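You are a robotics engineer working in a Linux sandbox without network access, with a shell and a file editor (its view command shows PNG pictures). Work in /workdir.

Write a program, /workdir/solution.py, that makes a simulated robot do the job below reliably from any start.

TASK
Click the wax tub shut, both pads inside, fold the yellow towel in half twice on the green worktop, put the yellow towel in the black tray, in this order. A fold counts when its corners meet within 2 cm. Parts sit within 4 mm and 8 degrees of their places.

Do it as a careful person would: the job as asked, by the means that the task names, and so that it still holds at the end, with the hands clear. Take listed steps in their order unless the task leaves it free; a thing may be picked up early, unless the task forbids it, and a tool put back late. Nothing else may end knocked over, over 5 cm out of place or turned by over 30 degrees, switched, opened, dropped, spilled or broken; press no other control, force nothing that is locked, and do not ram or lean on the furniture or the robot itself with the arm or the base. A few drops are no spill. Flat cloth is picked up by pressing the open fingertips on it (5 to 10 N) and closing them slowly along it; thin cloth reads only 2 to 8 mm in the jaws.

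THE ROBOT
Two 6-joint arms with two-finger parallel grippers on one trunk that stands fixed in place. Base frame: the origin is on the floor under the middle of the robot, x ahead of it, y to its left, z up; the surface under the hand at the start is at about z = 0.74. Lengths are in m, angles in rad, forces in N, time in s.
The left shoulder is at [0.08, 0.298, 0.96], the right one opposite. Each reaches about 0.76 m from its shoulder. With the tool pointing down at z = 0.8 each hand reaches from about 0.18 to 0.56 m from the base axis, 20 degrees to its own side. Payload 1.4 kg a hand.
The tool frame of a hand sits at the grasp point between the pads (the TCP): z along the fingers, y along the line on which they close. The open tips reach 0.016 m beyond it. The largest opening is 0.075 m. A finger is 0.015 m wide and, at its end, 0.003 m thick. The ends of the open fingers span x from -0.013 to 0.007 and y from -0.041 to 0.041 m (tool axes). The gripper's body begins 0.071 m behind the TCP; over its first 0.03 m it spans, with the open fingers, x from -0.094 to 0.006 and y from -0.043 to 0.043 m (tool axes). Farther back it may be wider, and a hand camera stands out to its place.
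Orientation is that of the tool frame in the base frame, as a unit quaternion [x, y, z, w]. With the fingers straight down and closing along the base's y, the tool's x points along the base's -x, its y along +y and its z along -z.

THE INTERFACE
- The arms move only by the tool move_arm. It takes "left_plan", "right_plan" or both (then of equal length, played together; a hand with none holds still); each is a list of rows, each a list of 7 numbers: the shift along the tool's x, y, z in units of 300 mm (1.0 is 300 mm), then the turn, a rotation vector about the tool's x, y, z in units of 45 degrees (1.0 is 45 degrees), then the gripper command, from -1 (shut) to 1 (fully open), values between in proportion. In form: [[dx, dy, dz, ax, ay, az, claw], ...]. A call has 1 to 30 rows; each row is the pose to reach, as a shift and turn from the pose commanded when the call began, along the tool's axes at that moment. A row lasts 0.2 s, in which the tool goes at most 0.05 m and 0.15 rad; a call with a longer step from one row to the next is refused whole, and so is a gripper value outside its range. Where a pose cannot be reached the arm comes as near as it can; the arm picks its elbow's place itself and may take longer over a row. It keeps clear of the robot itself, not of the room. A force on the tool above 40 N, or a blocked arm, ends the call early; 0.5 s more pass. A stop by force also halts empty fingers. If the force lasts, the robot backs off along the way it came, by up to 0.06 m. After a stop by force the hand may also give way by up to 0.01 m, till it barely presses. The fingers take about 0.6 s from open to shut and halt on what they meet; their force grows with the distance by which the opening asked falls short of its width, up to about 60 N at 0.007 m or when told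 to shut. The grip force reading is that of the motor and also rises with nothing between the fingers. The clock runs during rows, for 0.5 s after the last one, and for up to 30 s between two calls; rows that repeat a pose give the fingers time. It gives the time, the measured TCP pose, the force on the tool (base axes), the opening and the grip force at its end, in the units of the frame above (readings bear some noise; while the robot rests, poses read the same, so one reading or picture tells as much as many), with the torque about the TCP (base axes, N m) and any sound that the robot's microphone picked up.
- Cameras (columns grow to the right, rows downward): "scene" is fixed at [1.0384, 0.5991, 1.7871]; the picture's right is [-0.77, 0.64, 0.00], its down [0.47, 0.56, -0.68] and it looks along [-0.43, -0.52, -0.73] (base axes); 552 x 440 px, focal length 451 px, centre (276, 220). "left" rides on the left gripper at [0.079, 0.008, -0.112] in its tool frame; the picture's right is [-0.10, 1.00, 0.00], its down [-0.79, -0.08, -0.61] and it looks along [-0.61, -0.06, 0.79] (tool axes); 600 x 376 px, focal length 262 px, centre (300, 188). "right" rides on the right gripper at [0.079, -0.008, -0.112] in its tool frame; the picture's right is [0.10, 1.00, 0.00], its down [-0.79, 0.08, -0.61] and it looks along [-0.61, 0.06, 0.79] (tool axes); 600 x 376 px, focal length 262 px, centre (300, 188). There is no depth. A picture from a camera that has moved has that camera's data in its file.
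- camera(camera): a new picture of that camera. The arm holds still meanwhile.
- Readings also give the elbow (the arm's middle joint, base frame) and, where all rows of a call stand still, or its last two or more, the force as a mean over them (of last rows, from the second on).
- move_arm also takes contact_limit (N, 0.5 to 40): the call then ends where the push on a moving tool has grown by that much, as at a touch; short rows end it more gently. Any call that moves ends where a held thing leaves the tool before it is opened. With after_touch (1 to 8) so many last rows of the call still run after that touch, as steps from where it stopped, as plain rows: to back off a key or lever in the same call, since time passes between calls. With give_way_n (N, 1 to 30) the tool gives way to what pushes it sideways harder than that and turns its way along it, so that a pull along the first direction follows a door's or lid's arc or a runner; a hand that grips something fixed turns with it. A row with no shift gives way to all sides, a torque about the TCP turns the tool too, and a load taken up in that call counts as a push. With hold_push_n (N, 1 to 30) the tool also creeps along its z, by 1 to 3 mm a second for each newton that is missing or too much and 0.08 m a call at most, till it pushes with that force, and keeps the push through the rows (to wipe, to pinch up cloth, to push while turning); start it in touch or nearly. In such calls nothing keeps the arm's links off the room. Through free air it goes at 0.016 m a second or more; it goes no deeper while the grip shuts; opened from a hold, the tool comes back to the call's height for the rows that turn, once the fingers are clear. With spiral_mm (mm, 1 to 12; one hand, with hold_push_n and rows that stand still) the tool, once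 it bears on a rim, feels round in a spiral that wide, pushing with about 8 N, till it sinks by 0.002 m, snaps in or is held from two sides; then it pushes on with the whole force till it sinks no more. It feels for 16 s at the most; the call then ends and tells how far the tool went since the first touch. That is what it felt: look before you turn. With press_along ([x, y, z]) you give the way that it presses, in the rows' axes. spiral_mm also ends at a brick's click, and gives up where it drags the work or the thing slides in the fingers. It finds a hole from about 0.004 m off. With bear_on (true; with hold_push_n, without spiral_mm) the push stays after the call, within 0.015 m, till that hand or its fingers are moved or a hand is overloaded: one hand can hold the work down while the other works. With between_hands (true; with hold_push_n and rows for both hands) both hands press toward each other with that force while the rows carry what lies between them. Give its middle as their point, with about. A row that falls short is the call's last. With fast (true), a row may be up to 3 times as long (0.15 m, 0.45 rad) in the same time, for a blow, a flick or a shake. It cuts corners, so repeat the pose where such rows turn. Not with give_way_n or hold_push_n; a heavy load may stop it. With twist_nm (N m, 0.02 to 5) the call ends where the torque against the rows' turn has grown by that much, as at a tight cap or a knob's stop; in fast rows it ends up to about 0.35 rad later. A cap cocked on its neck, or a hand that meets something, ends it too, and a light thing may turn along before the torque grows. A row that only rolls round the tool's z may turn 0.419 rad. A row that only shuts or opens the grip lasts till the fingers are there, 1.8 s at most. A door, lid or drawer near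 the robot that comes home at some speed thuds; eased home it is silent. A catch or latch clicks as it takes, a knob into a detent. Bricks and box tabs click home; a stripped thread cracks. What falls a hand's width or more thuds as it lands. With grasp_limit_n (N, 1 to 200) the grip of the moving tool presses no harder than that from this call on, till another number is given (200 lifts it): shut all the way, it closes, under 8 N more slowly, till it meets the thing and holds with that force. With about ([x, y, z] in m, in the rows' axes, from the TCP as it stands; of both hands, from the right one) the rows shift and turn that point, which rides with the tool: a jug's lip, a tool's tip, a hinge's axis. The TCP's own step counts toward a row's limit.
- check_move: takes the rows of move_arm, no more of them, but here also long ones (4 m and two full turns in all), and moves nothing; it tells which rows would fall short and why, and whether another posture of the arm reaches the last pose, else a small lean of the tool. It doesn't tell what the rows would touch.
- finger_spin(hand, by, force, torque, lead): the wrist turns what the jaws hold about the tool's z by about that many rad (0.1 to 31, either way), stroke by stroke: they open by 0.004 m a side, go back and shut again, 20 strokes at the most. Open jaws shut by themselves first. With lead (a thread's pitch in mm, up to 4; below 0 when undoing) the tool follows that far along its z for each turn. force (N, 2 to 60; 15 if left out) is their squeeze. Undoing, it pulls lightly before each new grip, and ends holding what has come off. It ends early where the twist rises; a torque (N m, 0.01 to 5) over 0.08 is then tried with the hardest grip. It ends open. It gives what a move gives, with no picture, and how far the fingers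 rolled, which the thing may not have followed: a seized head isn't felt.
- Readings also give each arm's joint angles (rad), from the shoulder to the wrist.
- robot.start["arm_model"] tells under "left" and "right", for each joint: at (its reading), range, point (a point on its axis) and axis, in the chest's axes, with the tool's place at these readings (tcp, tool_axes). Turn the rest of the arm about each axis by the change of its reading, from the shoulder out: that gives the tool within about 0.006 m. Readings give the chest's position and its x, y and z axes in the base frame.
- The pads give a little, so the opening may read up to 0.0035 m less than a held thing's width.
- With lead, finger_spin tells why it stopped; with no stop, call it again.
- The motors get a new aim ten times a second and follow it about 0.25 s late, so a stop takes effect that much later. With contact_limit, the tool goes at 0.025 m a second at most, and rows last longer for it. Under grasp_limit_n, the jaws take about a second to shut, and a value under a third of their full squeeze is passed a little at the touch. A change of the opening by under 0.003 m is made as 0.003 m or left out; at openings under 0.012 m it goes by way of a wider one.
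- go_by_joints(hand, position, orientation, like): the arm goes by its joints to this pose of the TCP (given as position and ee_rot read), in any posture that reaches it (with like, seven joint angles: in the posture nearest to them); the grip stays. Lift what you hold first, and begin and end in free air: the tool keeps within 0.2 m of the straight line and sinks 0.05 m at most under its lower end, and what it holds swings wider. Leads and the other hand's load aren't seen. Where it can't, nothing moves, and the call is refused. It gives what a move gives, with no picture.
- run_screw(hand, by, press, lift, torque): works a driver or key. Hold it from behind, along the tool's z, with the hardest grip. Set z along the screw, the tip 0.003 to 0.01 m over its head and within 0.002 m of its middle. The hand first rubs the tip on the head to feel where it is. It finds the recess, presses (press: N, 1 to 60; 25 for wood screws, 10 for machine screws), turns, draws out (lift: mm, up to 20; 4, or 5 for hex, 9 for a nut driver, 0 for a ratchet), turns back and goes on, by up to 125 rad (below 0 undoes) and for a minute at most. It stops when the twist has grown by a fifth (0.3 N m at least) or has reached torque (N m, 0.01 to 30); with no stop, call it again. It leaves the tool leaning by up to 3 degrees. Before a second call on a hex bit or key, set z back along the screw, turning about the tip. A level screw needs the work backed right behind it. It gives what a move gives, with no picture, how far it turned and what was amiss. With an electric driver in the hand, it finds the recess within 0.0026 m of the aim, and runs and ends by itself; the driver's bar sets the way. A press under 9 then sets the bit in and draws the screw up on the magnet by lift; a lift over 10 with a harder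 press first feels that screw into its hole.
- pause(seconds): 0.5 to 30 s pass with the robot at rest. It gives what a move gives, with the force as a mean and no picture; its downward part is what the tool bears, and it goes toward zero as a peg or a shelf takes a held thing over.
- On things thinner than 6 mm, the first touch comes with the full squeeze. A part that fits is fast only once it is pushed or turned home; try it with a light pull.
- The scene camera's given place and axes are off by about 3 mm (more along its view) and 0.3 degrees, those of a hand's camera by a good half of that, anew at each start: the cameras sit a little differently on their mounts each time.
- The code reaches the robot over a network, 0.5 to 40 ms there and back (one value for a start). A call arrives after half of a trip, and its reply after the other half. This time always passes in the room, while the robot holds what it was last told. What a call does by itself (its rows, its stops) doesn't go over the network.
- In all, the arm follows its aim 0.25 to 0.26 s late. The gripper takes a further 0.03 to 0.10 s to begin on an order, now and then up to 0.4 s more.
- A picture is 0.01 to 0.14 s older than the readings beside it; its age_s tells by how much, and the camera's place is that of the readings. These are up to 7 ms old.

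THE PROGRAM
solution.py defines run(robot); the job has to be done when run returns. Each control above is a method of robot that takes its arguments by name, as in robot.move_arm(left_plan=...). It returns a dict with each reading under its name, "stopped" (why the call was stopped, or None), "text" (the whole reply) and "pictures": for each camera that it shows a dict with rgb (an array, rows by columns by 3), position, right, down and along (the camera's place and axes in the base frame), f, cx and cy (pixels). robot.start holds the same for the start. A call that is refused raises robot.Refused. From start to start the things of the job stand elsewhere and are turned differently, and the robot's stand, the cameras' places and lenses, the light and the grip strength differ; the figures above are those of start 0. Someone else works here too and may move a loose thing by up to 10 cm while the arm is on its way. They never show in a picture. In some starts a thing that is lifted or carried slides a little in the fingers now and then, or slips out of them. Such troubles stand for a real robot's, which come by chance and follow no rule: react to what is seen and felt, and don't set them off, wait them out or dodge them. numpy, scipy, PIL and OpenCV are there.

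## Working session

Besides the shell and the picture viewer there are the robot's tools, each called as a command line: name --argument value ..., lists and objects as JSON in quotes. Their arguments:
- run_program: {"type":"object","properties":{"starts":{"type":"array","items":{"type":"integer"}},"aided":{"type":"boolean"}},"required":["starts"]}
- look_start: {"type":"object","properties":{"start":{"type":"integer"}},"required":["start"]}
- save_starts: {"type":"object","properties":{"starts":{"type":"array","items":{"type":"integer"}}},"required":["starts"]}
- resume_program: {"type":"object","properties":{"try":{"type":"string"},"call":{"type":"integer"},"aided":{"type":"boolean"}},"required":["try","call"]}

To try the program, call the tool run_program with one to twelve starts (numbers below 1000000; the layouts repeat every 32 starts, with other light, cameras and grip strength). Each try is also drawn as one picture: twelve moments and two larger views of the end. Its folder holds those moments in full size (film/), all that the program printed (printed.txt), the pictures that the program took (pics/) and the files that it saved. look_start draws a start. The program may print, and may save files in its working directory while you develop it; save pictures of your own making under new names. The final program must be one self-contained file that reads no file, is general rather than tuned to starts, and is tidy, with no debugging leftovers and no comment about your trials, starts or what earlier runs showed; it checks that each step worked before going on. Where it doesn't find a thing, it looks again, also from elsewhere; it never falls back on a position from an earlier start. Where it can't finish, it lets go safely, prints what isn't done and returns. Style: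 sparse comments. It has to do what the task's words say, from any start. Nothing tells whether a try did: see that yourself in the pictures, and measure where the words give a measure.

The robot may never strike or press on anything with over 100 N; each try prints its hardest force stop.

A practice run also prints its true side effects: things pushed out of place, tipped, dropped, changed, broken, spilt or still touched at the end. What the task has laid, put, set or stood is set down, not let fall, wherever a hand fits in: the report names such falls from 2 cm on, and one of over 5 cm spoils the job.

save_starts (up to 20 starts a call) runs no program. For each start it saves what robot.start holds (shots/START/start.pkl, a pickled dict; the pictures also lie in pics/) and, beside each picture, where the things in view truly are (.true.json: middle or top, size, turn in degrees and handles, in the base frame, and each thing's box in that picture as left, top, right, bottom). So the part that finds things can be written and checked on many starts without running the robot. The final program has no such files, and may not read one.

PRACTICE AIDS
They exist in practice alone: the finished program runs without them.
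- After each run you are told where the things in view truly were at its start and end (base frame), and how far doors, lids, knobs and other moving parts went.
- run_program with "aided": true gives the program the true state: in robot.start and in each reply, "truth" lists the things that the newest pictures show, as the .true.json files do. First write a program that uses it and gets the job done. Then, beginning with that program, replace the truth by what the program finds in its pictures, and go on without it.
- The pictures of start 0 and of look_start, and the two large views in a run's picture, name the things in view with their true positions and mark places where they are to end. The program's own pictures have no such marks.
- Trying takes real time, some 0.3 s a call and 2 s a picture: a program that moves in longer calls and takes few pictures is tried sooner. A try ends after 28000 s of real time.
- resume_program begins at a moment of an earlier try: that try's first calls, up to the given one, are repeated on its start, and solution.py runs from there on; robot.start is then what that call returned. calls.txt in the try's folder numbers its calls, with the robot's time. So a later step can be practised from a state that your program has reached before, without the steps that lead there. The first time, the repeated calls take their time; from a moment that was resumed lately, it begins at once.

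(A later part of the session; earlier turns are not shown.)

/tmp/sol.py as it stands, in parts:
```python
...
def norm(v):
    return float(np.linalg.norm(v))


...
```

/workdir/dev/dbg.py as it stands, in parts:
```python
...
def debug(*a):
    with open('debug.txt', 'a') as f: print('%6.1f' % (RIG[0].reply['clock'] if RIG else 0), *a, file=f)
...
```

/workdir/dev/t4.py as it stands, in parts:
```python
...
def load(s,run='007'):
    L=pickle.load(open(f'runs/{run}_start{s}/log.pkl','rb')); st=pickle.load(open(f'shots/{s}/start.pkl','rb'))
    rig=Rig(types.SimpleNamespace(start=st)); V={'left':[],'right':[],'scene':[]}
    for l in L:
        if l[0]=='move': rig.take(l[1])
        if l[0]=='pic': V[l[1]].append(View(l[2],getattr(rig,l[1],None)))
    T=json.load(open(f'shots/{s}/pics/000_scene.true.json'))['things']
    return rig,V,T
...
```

```bash
cd /workdir; cat src/b_vision.py
```

```text
def chroma(rgb):
    f = np.log(np.maximum(rgb, 0) + 8.0)
    return np.stack([f[..., 0] - f[..., 1], f[..., 2] - f[..., 1], f[..., 1]], -1)


def is_colour(kind, tone):
    """tone: log red/green, log blue/green and log brightness, each less that of the worktop."""
    r, b, light = tone[..., 0], tone[..., 1], tone[..., 2]
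    if kind == "green":
        return (np.abs(r) < 0.16) & (np.abs(b) < 0.14)
    if kind == "pad":
        return (r > 0.64) & (b < 0.05)
    if kind == "towel":
        return (r > 0.22) & (r < 0.64) & (b < -0.15) & (light > -0.7)
    if kind == "lid":
        return (r > 0.14) & (r < 0.5) & (b > 0.02) & (b < 0.35) & (light > -0.65)
    if kind == "white":
        return is_colour("lid", tone) & (light > 0.15)
    if kind == "tub":
        return (b - r > 0.42) & (b > 0.15)
    return (r > 0.1) & (r < 0.6) & (b > 0.03) & (light < -0.65)


class View:
    """One picture, with its camera's corrected pose."""

    def __init__(self, picture, arm=None, scene_fix=np.zeros(6)):
        self.rgb = picture["rgb"].astype(np.float32)
        self.f, self.centre = picture["f"], np.array([picture["cx"], picture["cy"]]) - 0.5
        self.arm = arm
        p = np.array(picture["position"], float)
        R = Rotation.from_matrix(np.c_[picture["right"], picture["down"], picture["along"]]).as_matrix()
        if arm:
            hand_p, hand_R, _ = arm.chain(arm.motor)
            self.q, p, R = arm.q, hand_R.T @ (p - hand_p) - TIP, hand_R.T @ R
        self.mount = (p, R)
        self.aim(scene_fix)
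        tone = chroma(cv2.GaussianBlur(self.rgb, (0, 0), 0.8))
        greenish = tone[(tone[..., 0] < -0.08) & (tone[..., 1] < -0.05) & (tone[..., 2] > 3.9)]
        self.green = np.median(greenish, 0) if len(greenish) > 300 else np.array([-0.3, -0.2, 4.8])
        self.tone = tone - self.green

    def aim(self, scene_fix):
        p, R = self.mount
        if self.arm:
            hand_p, hand_R, _ = self.arm.fk(self.q)
            self.p, self.R = hand_p + hand_R @ p, hand_R @ R
        else:
            self.p, self.R = p + scene_fix[:3], rot(scene_fix[3:]) @ R

    def pixel(self, points):
        d = (np.asarray(points) - self.p) @ self.R
        return self.centre + self.f * d[..., :2] / np.maximum(d[..., 2:], 1e-3)

    def ray(self, pixels):
        d = (np.asarray(pixels, float) - self.centre) / self.f
        return np.concatenate([d, np.ones_like(d[..., :1])], -1) @ self.R.T

    def place(self, pixels, z):
        d = self.ray(pixels)
        return self.p + d * (z - self.p[2]) / np.minimum(d[..., 2:], -1e-3)

    def mask(self, kind):
        return is_colour(kind, self.tone).astype(np.uint8)

    def bare(self, shape):
        """The share of a shape in the picture that shows only worktop or towel."""
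        tone = self.tone[shape > 0]
        return np.mean(is_colour("green", tone) | is_colour("towel", tone)) if len(tone) > 30 else 0.0

    def towel_mask(self):
        """Yellow patches within the arms' range; wood is redder and darker."""
        mask = cv2.morphologyEx(self.mask("towel"), cv2.MORPH_OPEN, np.ones((3, 3), np.uint8))
        count, labels, stats, middles = cv2.connectedComponentsWithStats(mask)
        keep = np.zeros(count, np.uint8)
        for i in range(1, count):
            if stats[i, cv2.CC_STAT_AREA] > 200:
                x, y, _ = self.place(middles[i], TABLE)
                r, b, light = np.median(self.tone[labels == i], 0)
                keep[i] = 0.1 < x < 0.8 and abs(y) < 0.65 and b < -0.27 and light > -0.25 and r < 0.58
        return keep[labels]

    def edges(self, pixels, normals, reach, accept):
        """The strongest colour step along each normal whose two sides pass accept(inner, outer)."""
        t = np.arange(-reach - 3, reach + 3.01, 0.5)
        side = np.c_[-normals[:, 1], normals[:, 0]]
        profile = 0
        for k in (-1, 0, 1):
            uv = (pixels[:, None] + t[None, :, None] * normals[:, None] + k * side[:, None]).astype(np.float32)
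            profile = profile + cv2.remap(self.rgb, uv[..., 0], uv[..., 1], cv2.INTER_LINEAR,
                                          borderMode=cv2.BORDER_REPLICATE) / 3
        m = np.arange(6, len(t) - 6)
        inner = (profile[:, m - 3] + profile[:, m - 4] + profile[:, m - 5]) / 3
        outer = (profile[:, m + 3] + profile[:, m + 4] + profile[:, m + 5]) / 3
        size = np.linalg.norm(outer - inner, axis=2) + 1e-6
        change = (outer - inner) / size[..., None]
        strength = ((profile[:, m + 1] - profile[:, m - 1]) * change).sum(2)
        strength *= accept(chroma(inner) - self.green, chroma(outer) - self.green)
        i, k = np.arange(len(pixels)), strength.argmax(1)
        around = profile[i[:, None], m[k][:, None] + np.arange(-4, 5)] - inner[i, k][:, None]
        share = np.clip((around * change[i, k][:, None]).sum(2) / size[i, k][:, None], 0, 1)
        found = pixels + (t[m[k]] + 0.5 * (4.5 - share.sum(1)))[:, None] * normals
        inside = np.all((found > 3) & (found < np.array(self.rgb.shape[1::-1]) - 4), axis=1)
        return found, (strength[i, k] > 2) & inside

    def border(self, mask, accept, reach=2):
        """Sub-pixel points on a mask's outline, and their outward normals."""
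        lines = [c[:, 0] for c in cv2.findContours(mask, cv2.RETR_EXTERNAL, cv2.CHAIN_APPROX_NONE)[0]]
        if not lines:
            return np.zeros((0, 2)), np.zeros((0, 2))
        along = np.vstack([np.roll(c, -3, 0) - np.roll(c, 3, 0) for c in lines]).astype(float)
        normals = np.c_[-along[:, 1], along[:, 0]] / np.maximum(np.linalg.norm(along, axis=1), 1e-6)[:, None]
        found, good = self.edges(np.vstack(lines).astype(float), normals, reach, accept)
        return found[good], normals[good]

    def outline(self, mask, inside, z):
        """Places at height z where a mask's patches meet the bare worktop, and their outward normals."""
        found, normals = self.border(mask, lambda a, b: inside(a) & is_colour("green", b))
        u, v = np.clip((found + 6 * normals).round().astype(int), 0, np.array(mask.shape[::-1]) - 1).T
        bare = is_colour("green", self.tone[v, u])
        found, normals = found[bare], normals[bare]
        places = self.place(found, z)
        out = np.cross(self.place(found + np.c_[-normals[:, 1], normals[:, 0]], z) - places, UP)
        out *= np.sign((out * (self.place(found + normals, z) - places)).sum(1))[:, None]
        return places, out / np.maximum(np.linalg.norm(out, axis=1), 1e-9)[:, None]

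    def towel_border(self, z=CLOTH):
        return self.outline(self.towel_mask(), lambda tone: is_colour("towel", tone), z)


def fit_line(points, normal, scale):
    """Robust line n . p = d through points, starting from a normal."""
    d = np.median(points @ normal)
    for width in (4, 3, 2, 1, 1):
        weight = 1 / (1 + ((points @ normal - d) / (scale * width)) ** 2) ** 2
        middle = np.average(points, 0, weight)
        spread = ((points - middle) * weight[:, None]).T @ (points - middle)
        best = np.linalg.eigh(spread[:2, :2])[1][:, 0]
        normal = at(best * np.sign(best @ normal[:2]), 0)
        d = middle @ normal
    return normal, d


def find_corner(border, guess, normals, span=0.07, slack=0.025):
    """The corner near guess whose two edges face along normals; also the edges' true normals."""
    places, out = border
    for _ in range(2):
        lines = []
        for n, other in (normals, normals[::-1]):
            offset = places - guess
            near = (out @ n > 0.85) & (np.abs(offset @ n) < slack) & (offset @ other < slack) & (offset @ other > -span)
            if near.sum() < 6 or np.ptp(places[near] @ other) < 0.012:
                return None
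            lines.append(fit_line(places[near], n, 0.001))
        normals = [line[0] for line in lines]
        if abs(normals[0] @ normals[1]) > 0.5:
            return None
        guess = at(np.linalg.solve(np.array(normals)[:, :2], [line[1] for line in lines]), places[0, 2])
        slack = 0.008
    return guess, normals


def edge_line(border, point, normal, half=0.06, slack=0.03):
    """The stretch of outline near a point that faces along normal: its point abreast of that one, and its normal."""
    places, out = border
    along = np.cross(UP, normal)
    for slack in (slack, 0.006):
        offset = places - point
        near = (out @ normal > 0.85) & (np.abs(offset @ normal) < slack) & (np.abs(offset @ along) < half)
        if near.sum() < 10 or np.ptp(places[near] @ along) < 0.015:
            return None
        found, d = fit_line(places[near], normal, 0.001)
        point = point + normal * (d - point @ found) / (normal @ found)
    return point, found


def rounded_edge(view, point, normal, radius, half, slack):
    """The outermost place, abreast of a point, of a rounded edge of the towel; its outline is where sight grazes it."""
    found = edge_line(view.towel_border(TABLE + radius), at(point, TABLE + radius), normal, half, slack)
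    if not found:
        return None
    sight = view.p - found[0]
    return found[0] - normal * radius * (np.hypot(sight @ normal, sight[2]) / sight[2] - 1)


def towel_corners(view, z=CLOTH):
    """Near left, near right, far right and far left corner."""
    border = view.towel_border(z)
    places = border[0]
    places = places[(places[:, 0] > 0.1) & (places[:, 0] < 1.0) & (np.abs(places[:, 1]) < 0.7)]
    if len(places) < 60:
        return None
    middle, size, angle = cv2.minAreaRect((places[:, :2] * 1000).astype(np.float32))
    box = np.c_[cv2.boxPoints((middle, size, angle)) / 1000, np.full(4, z)]
    yaw = (np.radians(angle) + np.pi / 4) % (np.pi / 2) - np.pi / 4
    ahead, left = way(yaw), way(yaw + np.pi / 2)
    corners = []
    for a, b in ((-ahead, left), (-ahead, -left), (ahead, -left), (ahead, left)):
        guess = box[np.argmax(box @ (a + b))]
        found = find_corner(border, guess, [a, b], span=0.12)
        corners.append(found[0] if found else guess)
    return np.array(corners)


def towel_axes(corners):
    left = unit(at(corners[0] + corners[3] - corners[1] - corners[2], 0))
    return np.cross(left, UP), left


def worktop_edge(view):
    """The x of the worktop's near edge."""
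    labels, stats = cv2.connectedComponentsWithStats(cv2.erode(view.mask("green"), np.ones((3, 3), np.uint8)))[1:3]
    v, u = np.nonzero(labels == 1 + np.argmax(stats[1:, cv2.CC_STAT_AREA]))
    return np.percentile(view.place(np.c_[u, v], TABLE)[:, 0], 0.3) - 0.005


def gaps(kind, foot, frame, origin, rays):
    """By how much each ray misses a round thing; zero on its silhouette."""
    o, d = (origin - foot) @ frame, rays @ frame
    slope = d[..., :2] / np.minimum(d[..., 2:], -1e-3)
    nearest = o[2] - (slope @ o[:2]) / np.maximum((slope ** 2).sum(-1), 1e-9)
    return np.min([np.linalg.norm(o[:2] + slope * (np.clip(nearest, low, high) - o[2])[..., None], axis=-1) - radius
                   for radius, low, high in SHAPES[kind]], axis=0)


def silhouette(view, kind, foot, frame=np.eye(3)):
    mask = np.zeros(view.rgb.shape[:2], np.uint8)
    ring = np.array([way(a) for a in np.linspace(0, 2 * np.pi, 48)])
    for radius, low, high in SHAPES[kind]:
        points = foot + np.vstack([ring * radius + UP * low, ring * radius + UP * high]) @ frame.T
        if np.all((points - view.p) @ view.R[:, 2] > 0.03):
            cv2.fillConvexPoly(mask, cv2.convexHull((view.pixel(points) * 16).astype(np.int32)), 1, shift=4)
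    return mask


def fit_round(view, kind, foot, frame=np.eye(3), height=1e-4, reach=8, close=False):
    """Fits a round thing's foot, whose height may be off by so much. Returns it and the share of its outline seen."""
    def accept(inner, outer):
        if kind == "mouth":
            return (outer[..., 1] - outer[..., 0] > 0.4) & (inner[..., 1] - inner[..., 0] < outer[..., 1] - outer[..., 0] - 0.15)
        ground = is_colour("green", outer) | is_colour("towel", outer)
        if kind == "tub" and not close:
            return ground & ~is_colour("green", inner) & ~is_colour("towel", inner) & ~is_colour("pad", inner)
        if kind != "tub" and close:
            ground = (~is_colour(kind, outer) | (outer[..., 2] < inner[..., 2] - 0.2)) & ~is_colour("dark", outer)
        return ground & is_colour(kind, inner)

    guess, share = foot, 0.0
    for reach in (reach, reach // 2, 2):
        mask = silhouette(view, kind, foot, frame)
        rays = view.ray(view.border(mask, accept, reach)[0])
        if len(rays) < 12:
            return foot, 0.0
        pixel = norm(foot - view.p) / view.f

        def misfit(x):
            return np.r_[gaps(kind, x, frame, view.p, rays) / pixel, (x - guess) @ frame[:, 2] / height]

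        fit = least_squares(misfit, foot, loss=robust(len(rays), reach / 4), x_scale=1e-3)
        foot = fit.x
        share = (np.abs(fit.fun[:-1]) < 1.2).sum() / (3.2 * np.sqrt(mask.sum()))
    return foot, share


def robust(count, scale):
    """Cauchy loss on the first count residuals, squares on the rest."""
    def loss(z):
        k = np.where(np.arange(len(z)) < count, 1 / scale ** 2, 1e-9)
        return np.array([np.log1p(k * z) / k, 1 / (1 + k * z), -k / (1 + k * z) ** 2])
    return loss


def find_round(view, kind):
    """The feet of all such things that stand in plain view, the clearest first."""
    mask = cv2.morphologyEx(view.mask("white" if kind == "lid" else kind), cv2.MORPH_OPEN, np.ones((2, 2), np.uint8))
    if kind == "tub":
        mask = cv2.morphologyEx(mask, cv2.MORPH_CLOSE, np.ones((5, 5), np.uint8))
    stats, middles = cv2.connectedComponentsWithStats(mask)[2:]
    found = []
    for i in 1 + np.flatnonzero(stats[1:, cv2.CC_STAT_AREA] > 15):
        foot = at(view.place(middles[i], TABLE + 0.6 * SHAPES[kind][0][2]), TABLE)
        if not (0.1 < foot[0] < 1.0 and abs(foot[1]) < 0.75):
            continue
        area = silhouette(view, kind, foot).sum()
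        if (0.06 if kind == "tub" else 0.25) * area < stats[i, cv2.CC_STAT_AREA] < 2.3 * area:
            foot, share = fit_round(view, kind, foot, reach=int(np.clip(0.35 * np.sqrt(area), 4, 24)))
            found.append((share, foot))
    feet = []
    for share, foot in sorted(found, key=lambda item: -item[0]):
        if share > 0.35 and all(norm(foot - other) > 0.035 for other in feet):
            feet.append(foot)
    return feet


def filling(view, tub):
    """The height of the topmost pad's face in the open tub (0 without one), and how well a level pad fits the view."""
    v, u = np.nonzero(silhouette(view, "mouth", tub))
    orange = view.mask("pad")[v, u] > 0
    fits = [(1 - orange.mean(), 0.0)]
    for z in np.arange(0.037, 0.071, 0.002):
        places = view.place(np.c_[u, v], tub[2] + z)[:, :2] - tub[:2]
        for shift in [np.zeros(2)] + [0.0017 * way(a)[:2] for a in np.arange(8) * np.pi / 4]:
            fits.append((np.mean((np.linalg.norm(places - shift, axis=1) < 0.0228) == orange), z))
    return max(fits)[::-1]


def calibrate(rig, views, corners):
    """Fits the arms' joint offsets and the scene camera's pose so that all views agree. Returns each arm's agreeing sightings."""
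    spread = np.array([0.007, 0.007, 0.009, 0.06, 0.03, 0.03, 0.0025, 0.0025, 0.0025])
    marks = [("corner", corner) for corner in corners]
    marks += [(kind, foot) for kind in KINDS for foot in find_round(views[0], kind)]
    prior = np.r_[spread, spread, [0.004] * 3, [0.006] * 3, np.full(2 * len(marks), 0.1)]
    upright = np.array([0.0, 0.25, 1.6, 1.3, 1.57, 0.0])

    def apply(x):
        for arm, part in zip(rig.arms, (x[:9], x[9:18])):
            arm.offsets = part[:6]
            arm.shift = part[6:] + arm.chain(upright)[0] - arm.chain(upright + part[:6])[0]
        rig.scene_fix = x[18:24]
        for view in views:
            view.aim(rig.scene_fix)
        return np.array([place for _, place in marks]) + np.c_[x[24:].reshape(-1, 2), np.zeros(len(marks))]

    def misfit(x):
        places = apply(x)
        return np.concatenate([(view.pixel(places[i]) - pixel) * weight for view, i, pixel, weight in seen] + [x / prior])

    x = np.zeros(len(prior))
    for slack in (0.06, 0.02, 0.012):
        places, seen = apply(x), []
        ahead, left = unit(places[3] - places[0]), unit(places[0] - places[1])
        for view in views:
            border = view.towel_border()
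            for i, normals in enumerate(([-ahead, left], [-ahead, -left], [ahead, -left], [ahead, left])):
                found = find_corner(border, places[i], normals, 0.06 + slack, slack)
                if found:
                    blur = np.hypot(0.5, 0.002 * view.f / norm(found[0] - view.p))
                    seen.append((view, i, view.pixel(found[0]), 1 / blur))
            for kind in KINDS if slack < 0.05 else ():
                for foot in find_round(view, kind):
                    seen += [(view, i, view.pixel(foot), 1.5) for i in range(4, len(marks))
                             if marks[i][0] == kind and norm(foot - places[i]) < slack]
        x = least_squares(misfit, x, loss=robust(2 * len(seen), slack * 150), x_scale=prior, max_nfev=15).x
    errors = np.linalg.norm(misfit(x)[:2 * len(seen)].reshape(-1, 2), axis=1)
    return [int(sum(view.arm is arm and error < 2.5 for (view, *_), error in zip(seen, errors))) for arm in rig.arms]


def peaks(values, width, count=3):
    """The places where values crowd, the densest first."""
    found = []
    while len(values) > 5 and len(found) < count:
        near = np.exp(-((values[:, None] - values) / width) ** 2)
        found.append(np.average(values, weights=near[near.sum(1).argmax()]))
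        values = values[np.abs(values - found[-1]) > 3 * width]
    return found


def find_tray(view):
    """The middle and the turn of the dark square that lies on the worktop; part of it may be hidden."""
    mask = cv2.morphologyEx(view.mask("dark"), cv2.MORPH_OPEN, np.ones((3, 3), np.uint8))
    if view.arm:
        # The hand's own fingers are as dark.
        height, width = mask.shape
        cv2.fillConvexPoly(mask, np.int32([[0, 1], [0.3, 0.35], [0.7, 0.35], [1, 1]] * np.array([width, height])), 0)
    places, out = view.outline(mask, lambda tone: tone[..., 2] < -0.5, TABLE)
    # On the sides that face away from the camera the outline is the rim's.
    sight = view.p - places
    places = places + sight * (TRAY_RIM / sight[:, 2] * ((sight * out).sum(1) < 0))[:, None]
    near = np.flatnonzero((places[:, 0] > 0.1) & (places[:, 0] < 0.85) & (places[:, 1] > -0.85) & (places[:, 1] < 0.1))
    near, options = near[::1 + len(near) // 500], []
    for turn in np.radians(np.arange(-44, 45)):
        axes = np.array([way(turn), way(turn + np.pi / 2)])
        spots, faces = places[near] @ axes.T, out[near] @ axes.T
        guesses = np.where(np.abs(faces) > 0.85, spots - np.sign(faces) * TRAY / 2, np.inf)
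        for middle in product(*(peaks(column[np.isfinite(column)], 0.006) for column in guesses.T)):
            fits = np.exp(-((guesses - middle) / 0.006) ** 2) * (np.abs(spots - middle)[:, ::-1] < TRAY / 2)
            if min(np.ptp(spots[fits[:, k] > 0.5, 1 - k]) if fits[:, k].max() > 0.5 else 0 for k in (0, 1)) > 0.08:
                options.append((fits.sum(0).prod(), at(middle @ axes, TABLE), turn))
    trays = [(middle, turn) for _, middle, turn in sorted(options, key=lambda option: -option[0])[:20] if middle[0] > 0.25]
    return next((tray for tray in trays if shows_tray(view, tray)), None)


def shows_tray(view, tray):
    """Whether the view bears out that the tray lies there: no worktop shows within it."""
    middle, turn = tray
    rim = np.array([middle + UP * 0.02 + way(turn + a) * TRAY * 0.62 for a in np.radians([45, 135, 225, 315])])
    inside = cv2.fillConvexPoly(np.zeros(view.rgb.shape[:2], np.uint8), view.pixel(rim).clip(-1e4, 1e4).astype(np.int32), 1) > 0
    return inside.any() and view.mask("green")[inside].mean() < 0.04


def beside(tray, p):
    """How far a place lies to the left of the tray."""
    middle, turn = tray
    return (p - middle) @ way(turn + np.pi / 2) - TRAY / 2
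```

```bash
cd /workdir; cat src/c_tub.py; ls runs/071* ; cat dev/d2.py; cat dev/tags.py; cat dev/pic.py
```

```text
def hand_points(opening):
    """A rough shell of the fingers, the gripper's body and the camera, from the fingertips in tool axes."""
    points = [(x, side * (opening / 2 + y), -0.076 * t)
              for t in np.linspace(0, 1, 8) for side in (-1, 1)
              for x, y in ((0.008 - 0.016 * t, 0.0), (-0.012 - 0.06 * t, 0.0), (-0.03 * t, 0.004 + 0.036 * t))]
    points += [(x, y, -0.087) for x in (-0.096, -0.06, -0.03, 0.004) for y in (-0.06, -0.03, 0, 0.03, 0.06)]
    points += [(0.077 + x, y, -0.128 + z) for x in (-0.02, 0.02) for y in (-0.025, 0, 0.025) for z in (-0.02, 0.02)]
    return np.array(points)


def clearance(p, R, opening, things):
    """The least distance between the hand and round things, given as (kind, foot)."""
    points = p + hand_points(opening) @ R.T
    least = 1.0
    for kind, foot in things:
        radius, _, top = SHAPES[kind][0]
        across = np.linalg.norm(points[:, :2] - foot[:2], axis=1) - radius - 0.002
        least = min(least, np.maximum(across, points[:, 2] - foot[2] - top - 0.004).min())
    return least


def hides(view, tub, foot):
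    """Whether a place is seen within the tub's outline, as its label and contents are."""
    u, v = view.pixel(foot + UP * 0.008).round().astype(int)
    mask = silhouette(view, "tub", tub)
    return 0 <= v < mask.shape[0] and 0 <= u < mask.shape[1] and bool(mask[v, u])


class Tub:
    """The left hand puts the pads into the tub and presses the lid on."""

    TILTS = np.radians([0, 5, -5, 10, -10, 15, -15, 20, -20, 25, -25, 30, 35, 40, 45, 48])

    def __init__(self, rig):
        self.rig, self.arm = rig, rig.left
        self.things = []
        self.tilt = 0.0
        self.level = TABLE
        self.carried = None

    def others(self, foot):
        return [(kind, other) for kind, other in self.things if norm(other[:2] - foot[:2]) > 0.02]

    def known(self, kind):
        return [foot for name, foot in self.things if name == kind]

    def note(self, view, kinds=KINDS):
        """Updates the list of things by a view; what it should show but doesn't is struck off."""
        for kind in kinds:
            feet = find_round(view, kind)
            if kind != "tub":
                feet = [foot for foot in feet if not any(hides(view, tub, foot) for tub in self.known("tub"))]
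            for foot in self.known(kind):
                gone = view.bare(silhouette(view, kind, foot)) > 0.6
                if not gone and all(norm(foot - new) > 0.035 for new in feet):
                    feet.append(foot)
            self.things = [item for item in self.things if item[0] != kind]
            self.things += [(kind, foot) for foot in feet[:2 if kind == "pad" else 1]]

    def look(self, arm=None):
        view = self.rig.look(arm)
        self.note(view, [kind for kind in KINDS[::-1] if not (self.carried and self.carried[0] == kind)])
        return view

    def postures(self, p, tilts):
        """The orientations in which the hand gets to p and the air above it: upright, clear and unstretched ones first."""
        options, arm, others = [], self.arm, self.others(p)
        for turn in np.radians([0, 20, -20, 40, -40, 60, -60, 80, -80, 100, -100]):
            for tilt in tilts:
                R = facing(arm.bearing(p) + turn, tilt)
                room = min(clearance(p, R, OPEN, others), 0.015)
                if room > -0.004 and (p - 0.13 * R[:, 2])[0] > 0.23:
                    options.append((0.002 * abs(turn) + 0.0005 * norm(rotvec(arm.R.T @ R)) + 0.02 * abs(tilt) - room, False, tilt, R))
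        while options:
            options.sort(key=lambda option: -option[0])
            cost, rated, tilt, R = options.pop()
            if not rated:
                bend = arm.bend(p, R)
                options += [(cost + 0.012 * max(0.95 - bend, 0), True, tilt, R)] if bend else []
            elif self.rig.allows(arm, [(at(p, max(CARRY, p[2] + 0.04)), R), (p, R)]):
                yield R, tilt

    def travel(self, p, R, **options):
        arm = self.arm
        high = max(CARRY, p[2])
        path = [(at(arm.p, high), arm.R)] if arm.p[2] < high - 0.015 else []
        if norm(rotvec(arm.R.T @ R)) > 2.3:
            # The short way round might lead past the wrist's stop.
            midway = at(arm.p + p + 0.3 * (arm.base - p), 2 * high) / 2
            path.append((midway, facing(arm.bearing(midway), self.tilt)))
        return self.rig.move({arm: path + [(at(p, high), R)] + ([(p, R)] if p[2] < high else [])}, **options)

    def nearest(self, kind, p):
        """The nearest thing of a kind; if none is known, it is sought from several places."""
        for place in (None, (0.3, 0.3), (0.42, 0.15), (0.38, 0.48), (0.26, 0.1), (0.26, 0.5), (0.47, 0.3)):
            if self.known(kind):
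                return min(self.known(kind), key=lambda foot: norm(foot[:2] - p[:2]))
            if place:
                self.travel(at(place, 0.95), facing(self.arm.bearing(place), 0.3 * (place[0] > 0.35)), hold=2)
                self.look(self.arm)
            self.look()
        raise Trouble(f"the {kind} can't be found")

    def hover(self, kind, foot, tilts):
        """Goes above a thing, following it if it is moved. Returns its foot, the hand's orientation and the view."""
        rig, arm = self.rig, self.arm
        for _ in range(8):
            R, self.tilt = next(self.postures(foot + UP * RIM * (kind == "tub"), tilts), (None, self.tilt))
            if R is None:
                raise Again(f"the {kind} is out of reach")
            p = at(foot, CARRY)
            if self.carried:
                # The camera has to see past what is carried.
                beyond = p + np.cross(R[:, 1], UP) * np.clip(0.03 - 0.09 * self.tilt, 0, 0.04)
                p = next((q for q in (beyond, (p + beyond) / 2) if rig.allows(arm, [(q, R)])), p)
            self.travel(p, R, opening=arm.opening if self.carried else OPEN, hold=2)
            view = self.look(arm)
            if self.carried:
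                self.held(view)
            now, share = fit_round(view, kind, foot, height=1e-4 if self.carried else 0.004, reach=14)
            if share > 0.25 and norm(now[:2] - foot[:2]) < 0.012:
                return now, R, view
            self.look()
            foot = at(self.nearest(kind, foot), foot[2])
        raise Again(f"the {kind} isn't where it was seen")

    def held(self, view):
        """Where the carried thing's foot lies; it may have slid in the jaws."""
        arm = self.arm
        kind, offset, frame = self.carried
        if abs(arm.width - 2 * SHAPES[kind][0][0]) < 0.005:
            for reach in (4, 14):
                foot, share = fit_round(view, kind, arm.p + arm.R @ offset, arm.R @ frame, 0.004, reach, close=True)
                debug('held', kind, mm(foot), round(share, 2), mm(arm.R.T @ (foot - arm.p)), true_foot(self.rig, kind, foot))
                if share > 0.62:
                    self.carried = (kind, arm.R.T @ (foot - arm.p), frame)
                    return foot
        raise Again(f"the {kind} has slipped")

    def pick(self, kind, foot, tilts):
        """Feels for the worktop round a thing, rises a little and takes it."""
        rig, arm = self.rig, self.arm
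        foot, R, _ = self.hover(kind, foot, tilts)
        # A tilted finger's lowest corner lies beside its middle.
        lowest = UP * 0.005 * abs(np.sin(self.tilt))
        for height, step, slack in ((0.036, 0.03, 0.02), (0.026, 0.004, 0.005)):
            if clearance(foot, R, OPEN, self.others(foot)) < -0.006:
                raise Again("something is in the way")
            rig.move({arm: [(foot + UP * height + lowest, R)]}, step=step)
            now, share = fit_round(self.look(arm), kind, foot, height=0.004, reach=12)
            debug('pick', kind, mm(foot), mm(now), round(share, 2), true_foot(rig, kind, now), 'tilt', self.tilt)
            if share < 0.3 or norm(now[:2] - foot[:2]) > slack:
                raise Again(f"the {kind} has moved")
            foot = now
        rig.move({arm: [(foot - UP * 0.004 + lowest, R)]}, step=0.008)
        floor = arm.p[2] - lowest[2]
        show(rig, 'floor %.1f' % mm(floor - foot[2]))
        if floor > foot[2] + 0.012:
            raise Again("a finger has landed on something")
        floor = min(floor, foot[2] + 0.007)
        grasp = at(foot, floor + GRIP_HEIGHT[kind]) + lowest * (kind == "lid")
        rig.move({arm: [(grasp, R)]}, step=0.004)
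        rig.settle({arm: grasp}, across=0.002, height=0.0018)
        show(rig, 'settled %s' % mm(arm.p - grasp))
        self.carried = (kind, arm.R.T @ (at(foot, foot[2]) - arm.p), arm.R.T)
        rig.grip([arm], 0.0, grasp_limit_n=SQUEEZE[kind])
        self.things = self.others(foot)
        rig.move({arm: [(arm.p + UP * 0.025, R)]}, step=0.012)
        self.held(rig.look(arm))

    def let_go(self, opening=OPEN):
        arm = self.arm
        self.rig.grip([arm], opening, rows=1)
        self.carried = None
        if arm.p[2] < CARRY:
            self.rig.move({arm: [(at(arm.p, max(CARRY, arm.p[2] + 0.03)), arm.R)]}, step=0.015)

    def set_down(self):
        """Puts what the hand still holds on a bare place that it can reach at any tilt."""
        rig, arm = self.rig, self.arm
        if not self.carried or arm.width < 0.01:
            return self.let_go()
        scene = self.look()
        green = scene.mask("green")
        ring = np.array([way(a) * r for a in np.arange(12) * np.pi / 6 for r in (0.015, 0.045)])
        places = [np.array([x, y, TABLE]) for x in np.arange(0.3, 0.53, 0.025) for y in np.arange(0.1, 0.56, 0.025)]
        for place in sorted(places, key=lambda p: norm(p[:2] - (0.38, 0.33))):
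            u, v = np.clip(scene.pixel(place + ring).round().astype(int), 0, np.array(green.shape[::-1]) - 1).T
            if green[v, u].all() and all(norm(place - foot) > 0.085 for _, foot in self.things):
                R = next(self.postures(place, [self.tilt]), (None,))[0]
                if R is not None:
                    self.travel(place + UP * 0.03, R)
                    rig.move({arm: [(place - UP * ((R @ self.carried[1])[2] + 0.002), R)]}, step=0.006)
                    self.things.append((self.carried[0], place))
                    return self.let_go()
        raise Trouble("there is no bare place to set a thing down")

    def fetch(self, kind):
        """Takes a thing at a tilt that also suits the tub; if there is none, it is moved to a better place first."""
        mouth = self.nearest("tub", self.arm.p) + UP * RIM
        foot = self.nearest(kind, mouth)
        tried = set()
        suiting = (np.abs(self.TILTS - self.tilt) < np.radians(16)) & (self.TILTS >= min(self.tilt, -0.1))
        for _, tilt in self.postures(foot, self.TILTS[suiting]):
            if tilt not in tried and any(self.postures(mouth, [tilt])):
                return self.pick(kind, foot, [tilt])
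            tried.add(tilt)
        self.pick(kind, foot, self.TILTS)
        raise Again(f"the {kind} needs another grip")

    def inspect(self):
        """Looks into the tub with the empty hand, and presses a cocked pad down. Returns the number of pads in it."""
        rig, arm = self.rig, self.arm
        for _ in range(3):
            tub, R, view = self.hover("tub", self.nearest("tub", arm.p), self.TILTS)
            tub, share = fit_round(view, "mouth", tub, height=0.004, reach=5)
            top, fit = filling(view, tub)
            debug('inspect', mm(tub), round(share, 2), true_foot(rig, 'tub', tub), mm(top), round(fit, 2), [t['foot_top_z'] + [t['tilt']] for t in truth(rig, 'wax pad')])
            self.level = tub[2]
            if share > 0.7 and fit > 0.85 and top < 0.068:
                return int(top > 0.03) + int(top > 0.053)
            rig.move({arm: [(tub + UP * (RIM + 0.025), R)]}, opening=0.0, hold=3)
            rig.move({arm: [(tub + UP * (RIM - 0.008), R)]}, step=0.006)
            self.let_go(0.0)
        raise Trouble("a pad is stuck in the tub's mouth")

    def enter(self, depth):
        """Lowers the carried thing onto the tub, to a depth below the rim. Returns how deep it has got."""
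        rig, arm = self.rig, self.arm
        for _ in range(5):
            tub, R, view = self.hover("tub", at(self.nearest("tub", arm.p), self.level), [self.tilt])
            mouth, share = fit_round(view, "mouth", tub, height=0.002, reach=6)
            mouth = mouth if share > 0.4 else tub
            tub = fit_round(view, "tub", mouth, reach=4)[0]
            debug('align', mm(tub), mm(mouth), round(share, 2), true_foot(rig, 'tub', tub), 'tilt', self.tilt)
            mouth = mouth + UP * (RIM + 0.001)
            above = mouth + UP * 0.016 - R @ self.carried[1]
            rig.move({arm: [(above + UP * 0.008, R), (above, R)]}, step=0.012)
            view = rig.look(arm)
            self.held(view)
            now, share = fit_round(view, "tub", tub, reach=6)
            debug('align2', mm(now), round(share, 2), true_foot(rig, 'tub', tub))
            if share > 0.2 and norm(now - tub) < 0.004:
                mouth += now - tub
                break
            if view.bare(silhouette(view, "tub", tub)) < 0.03:
                break
            self.look(arm)
        else:
            raise Again("the tub keeps moving")
        rig.settle({arm: mouth + UP * 0.006 - arm.R @ self.carried[1]}, across=0.003, height=0.0025)
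        for _ in range(2):
            # The shoulder alone does the lowering, on an arc that is aimed at the mouth.
            arc = arm.fk(arm.q)[2][:3, 1]
            gap = (arm.p + arm.R @ self.carried[1] - mouth)[2]
            rig.settle({arm: mouth + arc * gap / arc[2] - arm.R @ self.carried[1]}, across=0.0006, height=0.01, tries=4)
        debug('align3', mm(self.held(rig.look(arm)) - mouth), true_foot(rig, 'tub', tub))
        rig.creep({arm: arm.motor + np.eye(6)[1] * ((gap + 0.003) / -arc[2] + arm.lag(arm.q))})
        debug('align4', mm(self.held(rig.look(arm)) - mouth), true_foot(rig, 'tub', tub))
        rig.settle({arm: mouth - UP * depth - arm.R @ self.carried[1]}, across=0.002, height=0.002, tries=3)
        show(rig, 'entered')
        return (mouth - self.held(rig.look(arm)))[2]

    def insert_pad(self):
        for _ in range(3):
            if self.enter(0.006) > 0.0015:
                return self.let_go(0.056)
        raise Again("the pad doesn't go in")

    def cap(self):
        """Seats the lid and presses harder and harder till it snaps."""
        rig, arm = self.rig, self.arm
        for _ in range(3):
            if self.enter(0.01) > 0.005:
                rig.heard = ""
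                for force in (8, 14, 20, 26, 32):
                    rig.play({arm: [(rig.bearing_on(arm, -force * UP), 0.0)] * 2})
                    show(rig, 'press %d' % force)
                    if "snap" in rig.heard or "click" in rig.heard:
                        rig.play({arm: [(arm.motor, 0.0)] * 2})
                        return self.let_go()
        raise Again("the lid doesn't snap on")

    def is_shut(self):
        view = self.rig.look(self.arm)
        tub = at(self.known("tub")[0], self.level)
        lid, share = fit_round(view, "lid", tub + UP * 0.052, height=0.004, reach=12, close=True)
        debug('shut', mm(lid - tub), share, true_foot(self.rig, 'lid', tub), true_foot(self.rig, 'tub', tub))
        return share > 0.6 and abs(lid[2] - tub[2] - 0.052) < 0.006

    def close(self, views):
        for view in views:
            if view.arm is not self.rig.right:
                self.note(view, KINDS[::-1])
        why = ""
        for _ in range(14):
            try:
                if self.inspect() < 2:
                    self.fetch("pad")
                    self.insert_pad()
                else:
                    self.fetch("lid")
                    self.cap()
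                    if not self.is_shut():
                        raise Trouble("the lid doesn't sit on the tub")
                    return
            except Again as again:
                why = str(again)
                debug('AGAIN', why)
                self.set_down()
                self.look()
        raise Trouble(why)
runs/071_start166:
calls.txt
debug.txt
film
film.png
log.pkl
pics
printed.txt
solution.py
state_first_fold.pkl
state_second_fold.pkl
state_stow.pkl

runs/071_start172:
calls.txt
debug.txt
film
film.png
log.pkl
pics
printed.txt
solution.py
state_first_fold.pkl
state_second_fold.pkl
state_stow.pkl

runs/071_start175:
calls.txt
debug.txt
film
film.png
log.pkl
pics
printed.txt
solution.py
state_first_fold.pkl
state_second_fold.pkl
state_stow.pkl

runs/071_start179:
calls.txt
debug.txt
film
film.png
log.pkl
pics
printed.txt
solution.py
state_first_fold.pkl
state_second_fold.pkl
state_stow.pkl

runs/071_start183:
calls.txt
debug.txt
film
film.png
log.pkl
pics
printed.txt
solution.py
state_first_fold.pkl
state_second_fold.pkl
state_stow.pkl

runs/071_start186:
calls.txt
debug.txt
film
film.png
log.pkl
pics
printed.txt
solution.py
state_first_fold.pkl
state_second_fold.pkl
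state_stow.pkl

runs/071_start189:
calls.txt
debug.txt
film
film.png
log.pkl
pics
printed.txt
solution.py
state_first_fold.pkl
state_second_fold.pkl
state_stow.pkl

runs/071_start190:
calls.txt
debug.txt
film
film.png
log.pkl
pics
printed.txt
solution.py
state_first_fold.pkl
state_second_fold.pkl
state_stow.pkl

runs/071_start191:
calls.txt
debug.txt
film
film.png
log.pkl
pics
printed.txt
solution.py
state_first_fold.pkl
state_second_fold.pkl
state_stow.pkl

runs/071_start192:
calls.txt
debug.txt
film
film.png
log.pkl
pics
printed.txt
solution.py
state_first_fold.pkl
state_second_fold.pkl
state_stow.pkl

runs/071_start193:
calls.txt
debug.txt
film
film.png
log.pkl
pics
printed.txt
solution.py
state_first_fold.pkl
state_second_fold.pkl
state_stow.pkl

runs/071_start194:
calls.txt
debug.txt
film
film.png
log.pkl
pics
printed.txt
solution.py
state_first_fold.pkl
state_second_fold.pkl
state_stow.pkl
import sys,glob,re
import numpy as np
np.set_printoptions(precision=1,suppress=True,linewidth=200)
num=lambda s: np.array(s.split(),float)
out=[]
names='a ya b yb m1 tip exB exC eyB eyC m2 | sxB sxC syB syC mS pitch'.split()
for d in sorted(sum([glob.glob('/workdir/runs/%s_*'%a) for a in sys.argv[1].split(',')],[])):
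    T=open(d+'/debug.txt').read()
    if 'TOWEL STOWED' not in T: print(d,'incomplete'); continue
    t1=T[T.find('MARK first'):T.find('MARK second')]; t2=T[T.find('MARK second'):T.find('MARK stow')]
    g=lambda tag,t: np.array(eval(re.findall(r'TOWEL %s (\[\[.*\]\])'%tag,t)[-1]),float)[:,:2]
    F1=g('FOLD1',t1); l=F1[3]-F1[2]; l/=np.linalg.norm(l); ax=np.array([[l[1],-l[0]],l])
    def c(kind,arm,t,true,ax):
        m=re.findall(r'corner %s %s \[(.*?)\]'%(kind,arm),t)
        return (num(m[-1])[:2]-true)@ax.T if m else [np.nan]*2
    o=[*(F1[0]-F1[3])@ax.T,*(F1[1]-F1[2])@ax.T,max(np.linalg.norm(F1[0]-F1[3]),np.linalg.norm(F1[1]-F1[2]))]
    F=g('FOLD2',t2); co=np.array(eval(re.findall(r'find (\[\[.*\]\])',T)[-1])); l=co[0]+co[3]-co[1]-co[2]; l/=np.linalg.norm(l); ax=np.array([[l[1],-l[0]],l])
    tip=num(re.findall(r'laid . r tip \[(.*?)\]',t2)[-1])[:2]
    mx=lambda X: max(np.linalg.norm(p-q) for p in X for q in X)
    e=(F-F[3])@ax.T; S=g('STOWED',T); s=S-S[3]
    o+=[((tip-F[3])@ax.T)[0],e[1,0],e[2,0],e[1,1],e[2,1],mx(F),s[1,0],s[2,0],s[1,1],s[2,1],mx(S),float(re.findall(r'pitch (\S+)',t2)[-1])]
    out.append(o); print(d.split('/')[-1][9:].rjust(4),' '.join('%3.0f'%x for x in o),' '.join(re.findall(r'overhang right \[(\S+),',t2)),'AGAIN'*('AGAIN' in T[T.find('MARK first'):]))
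out=np.array(out); print('    ',' '.join('%3s'%n for n in names if n!='|')); print('    ',' '.join('%3.0f'%x for x in np.nanmean(out,0))); print('    ',' '.join('%3.1f'%x for x in np.nanstd(out,0)))
# usage: tags.py 'run_dirs glob' TAG cam scale cols  -> picture taken at/after TAG, cropped round the towel for the scene camera
import sys,glob,re,pickle
import numpy as np
from PIL import Image, ImageDraw
ims=[]
for d in sorted(sum([glob.glob('/workdir/runs/%s*'%a) for a in sys.argv[1].split(',')],[])):
    L=pickle.load(open(d+'/log.pkl','rb')); txt=open(d+'/debug.txt').read()
    for tag in sys.argv[2].split(','):
        tag,cam=tag.split(':')
        m=re.findall(r'^ *(\S+) +%s[ |]'%tag,txt,re.M)
        if not m: continue
        t=float(m[-1]); c=[e for e in L if e[0]=='pic' and e[1]==cam and e[5]>=t-0.06]
        if not c: continue
        e=c[0]; im=Image.fromarray(e[2]['rgb']); S=int(sys.argv[3])
        if cam=='scene':
            T=[x for x in e[4] or [] if x['name']=='yellow towel']
            p=np.array(T[0]['centre']) if T else np.array([.45,-.2,.75]); q=(p-e[3]['p'])@e[3]['R']; u,v=np.array([e[2]['cx'],e[2]['cy']])+e[2]['f']*q[:2]/q[2]
            im=im.crop((int(u-64),int(v-40),int(u+64),int(v+40)))
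        im=im.resize((S,int(S*.627)),Image.BICUBIC); ImageDraw.Draw(im).text((3,3),d.split('/')[-1]+' '+tag,fill=(255,0,255)); ims.append(im)
n=int(sys.argv[4]); w,h=ims[0].size
c=Image.new('RGB',(w*n,h*((len(ims)+n-1)//n)))
for k,i in enumerate(ims): c.paste(i,((k%n)*w,(k//n)*h))
c.save('/workdir/dev/v.png')
# usage: pic.py run cam t1,t2,... [cols] [scale]
import sys,pickle,glob
import numpy as np, cv2
L=pickle.load(open(glob.glob('/workdir/runs/%s*'%sys.argv[1])[0]+'/log.pkl','rb')); ims=[]
sc=float(sys.argv[5]) if len(sys.argv)>5 else 1
for t in sys.argv[3].split(','):
    e=min([e for e in L if e[0]=='pic' and e[1]==sys.argv[2]],key=lambda e:abs(e[5]-float(t)))
    im=cv2.resize(e[2]['rgb'],None,fx=sc,fy=sc,interpolation=cv2.INTER_AREA if sc<1 else cv2.INTER_CUBIC).copy(); cv2.putText(im,'%.1f'%e[5],(3,14),0,.5,(255,0,255)); ims.append(im)
n=int(sys.argv[4]) if len(sys.argv)>4 else 2
ims+=[ims[0]*0]*(-len(ims)%n)
cv2.imwrite('/workdir/dev/v.png',np.vstack([np.hstack(ims[i:i+n]) for i in range(0,len(ims),n)])[...,::-1])
```

```bash
cd /workdir; sed -n '/MARK stow/,$p' runs/071_start183/debug.txt | cut -c1-330; ls runs/071_start183/film; grep -n "" runs/071_start183/calls.txt | tail -22 | cut -c1-200
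```

```text
  94.3 MARK stow 83
  97.3 find [[343.7, 2.2], [383.5, -165.2], [576.4, -115.8], [518.4, 70.9]] [-6.7 20.3 16.8  9. ]
  97.3    TOWEL  [[508, 54, 749], [502, 57, 752], [516, 41, 764], [512, 57, 743]] 0.773 0.26
  97.3 room 72.8
 100.6 approach right [ 453. -148.  756.] [ 447.6 -150.1  756. ]
 102.0 approach right [ 447.6 -150.1  756. ] [ 449.  -150.5  756. ]
 106.9 pressed | r tip [ 439.1 -126.7  744.3] F [-0.3 -0.1 10.4] w 63.8 g 0
 111.7 shut | r tip [ 434.7 -118.1  745.5] F [ 1.1 -1.2  4.8] w 11.8 g 44
 113.0 lift | r tip [ 431.5 -118.3  773.4] F [-0.7  0.4 -2.6] w 11.2 g 41
 113.0    TOWEL lift [[509, 36, 749], [504, 40, 752], [517, 23, 763], [514, 39, 743]] 0.809 0.22
 118.9 over | r tip [ 382.1 -359.3  800.8] F [-3.7  2.2 -0.1] w 11.2 g 41
 118.9    TOWEL over [[487, -232, 767], [485, -230, 773], [499, -243, 797], [491, -233, 751]] 0.84 0.2
 120.6 mid | r tip [ 383.6 -396.5  771.6] F [-2.5  1.8  0.7] w 11.2 g 41
 120.6    TOWEL mid [[493, -269, 772], [492, -265, 783], [503, -280, 778], [496, -267, 767]] 0.809 0.21
 124.7 STOWED | r tip [ 383.6 -396.1  874.9] F [-0.6  0.1 -2.4] w 39.8 g 0
 124.7    TOWEL STOWED [[493, -268, 772], [492, -265, 783], [503, -280, 777], [496, -267, 766]] 0.786 0.25
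 126.2 stowed [[-88.8, -46.1], [104.6, 125.4]]
00_0s.png
01_14s.png
02_20s.png
03_36s.png
04_45s.png
05_62s.png
06_68s.png
07_81s.png
08_94s.png
09_103s.png
10_125s.png
11_126s.png
91:91 102.9 s move_arm
92:92 103.8 s move_arm
93:93 106.0 s move_arm
94:94 106.9 s move_arm
95:95 110.8 s move_arm
96:96 111.7 s move_arm
97:97 113.0 s move_arm
98:98 113.0 s camera
99:99 114.6 s move_arm
100:100 114.6 s camera
101:101 118.9 s move_arm
102:102 118.9 s camera
103:103 119.0 s camera
104:104 120.6 s move_arm
105:105 120.6 s camera
106:106 122.3 s move_arm
107:107 124.7 s move_arm
108:108 124.7 s camera
109:109 124.7 s camera
110:110 126.2 s move_arm
111:111 126.2 s camera
112:112 126.3 s camera
```

View /workdir/runs/071_start183/film.png

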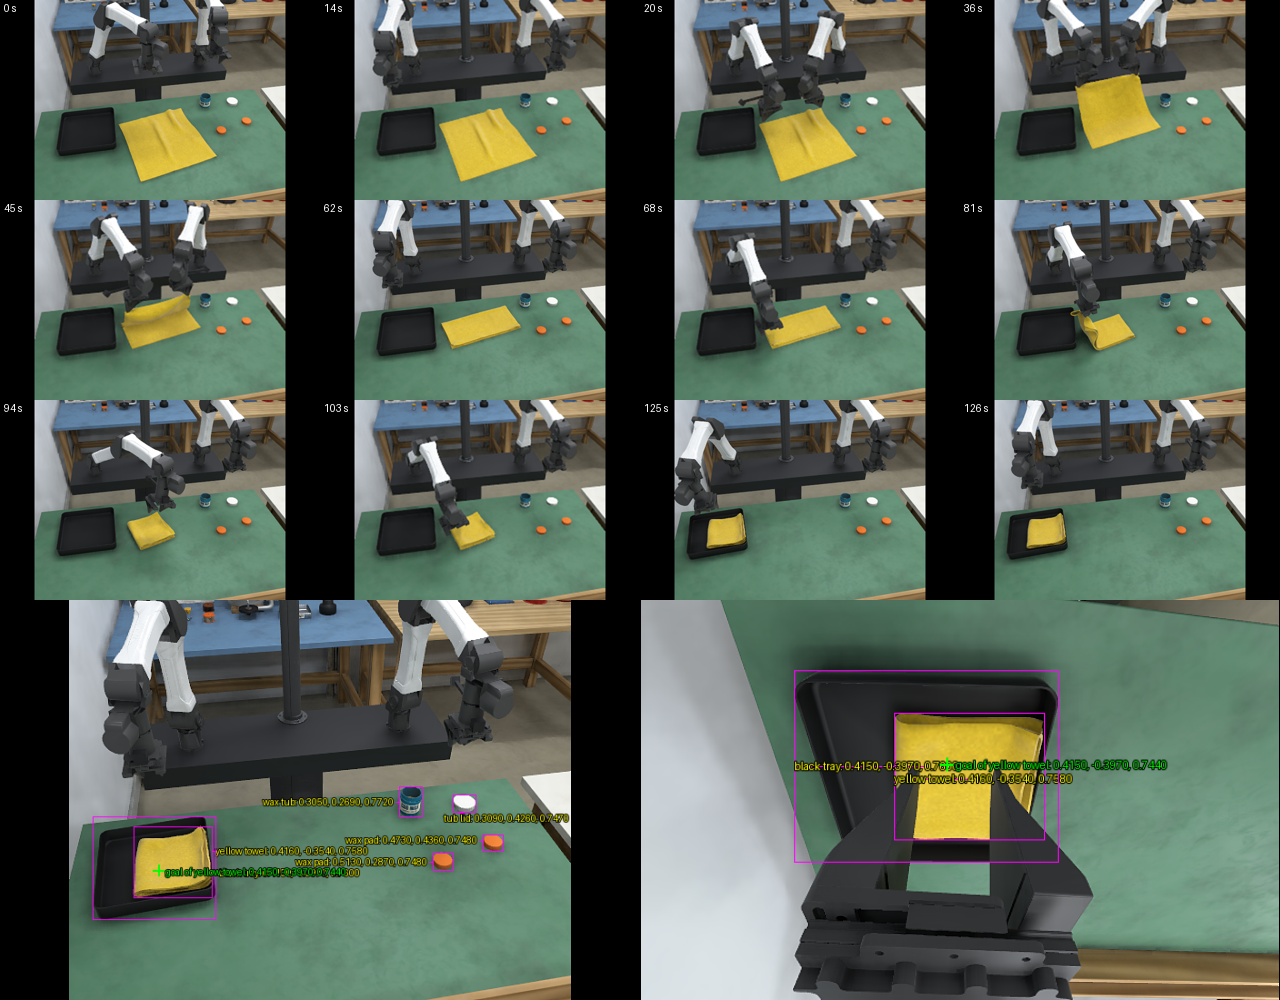

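```bash
cd /workdir; cat > dev/tm.py <<'E'
import sys,glob,pickle,re
import numpy as np
np.set_printoptions(precision=1,suppress=True,linewidth=200)
for d in sorted(sum([glob.glob('/workdir/runs/%s_*'%a) for a in sys.argv[1].split(',')],[])):
    try: L=pickle.load(open(d+'/log.pkl','rb'))
    except Exception: continue
    s=[(e[5],np.array(x.get('centre',x.get('middle')))[:2]*1000,x.get('turn')) for e in L if e[0]=='pic' and e[4] for x in e[4] if x['name']=='black tray']
    if not s: continue
    out=[]
    for a,b in zip(s,s[1:]):
        if np.linalg.norm(a[1]-b[1])>0.9: out.append('%.0f-%.0f %s'%(a[0],b[0],(b[1]-a[1]).round(0)))
    T=open(d+'/debug.txt').read(); m=re.findall(r'(\S+) over ',T)
    print(d.split('/')[-1],m[-1:] ,out)
E
python3 dev/tm.py 059,060,061,062,063,064,065,066,067,068,069,070,071 | awk '{ if ($0 !~ /\[\]$/) print; else n++ } END {print n, "unmoved"}'
```

```text
 unmovedTraceback (most recent call last):
  File "/workdir/dev/tm.py", line 7, in <module>
    s=[(e[5],np.array(x.get('centre',x.get('middle')))[:2]*1000,x.get('turn')) for e in L if e[0]=='pic' and e[4] for x in e[4] if x['name']=='black tray']
             ~~~~~~~~~~~~~~~~~~~~~~~~~~~~~~~~~~~~~~~~~^^^^
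IndexError: too many indices for array: array is 0-dimensional, but 1 were indexed
```

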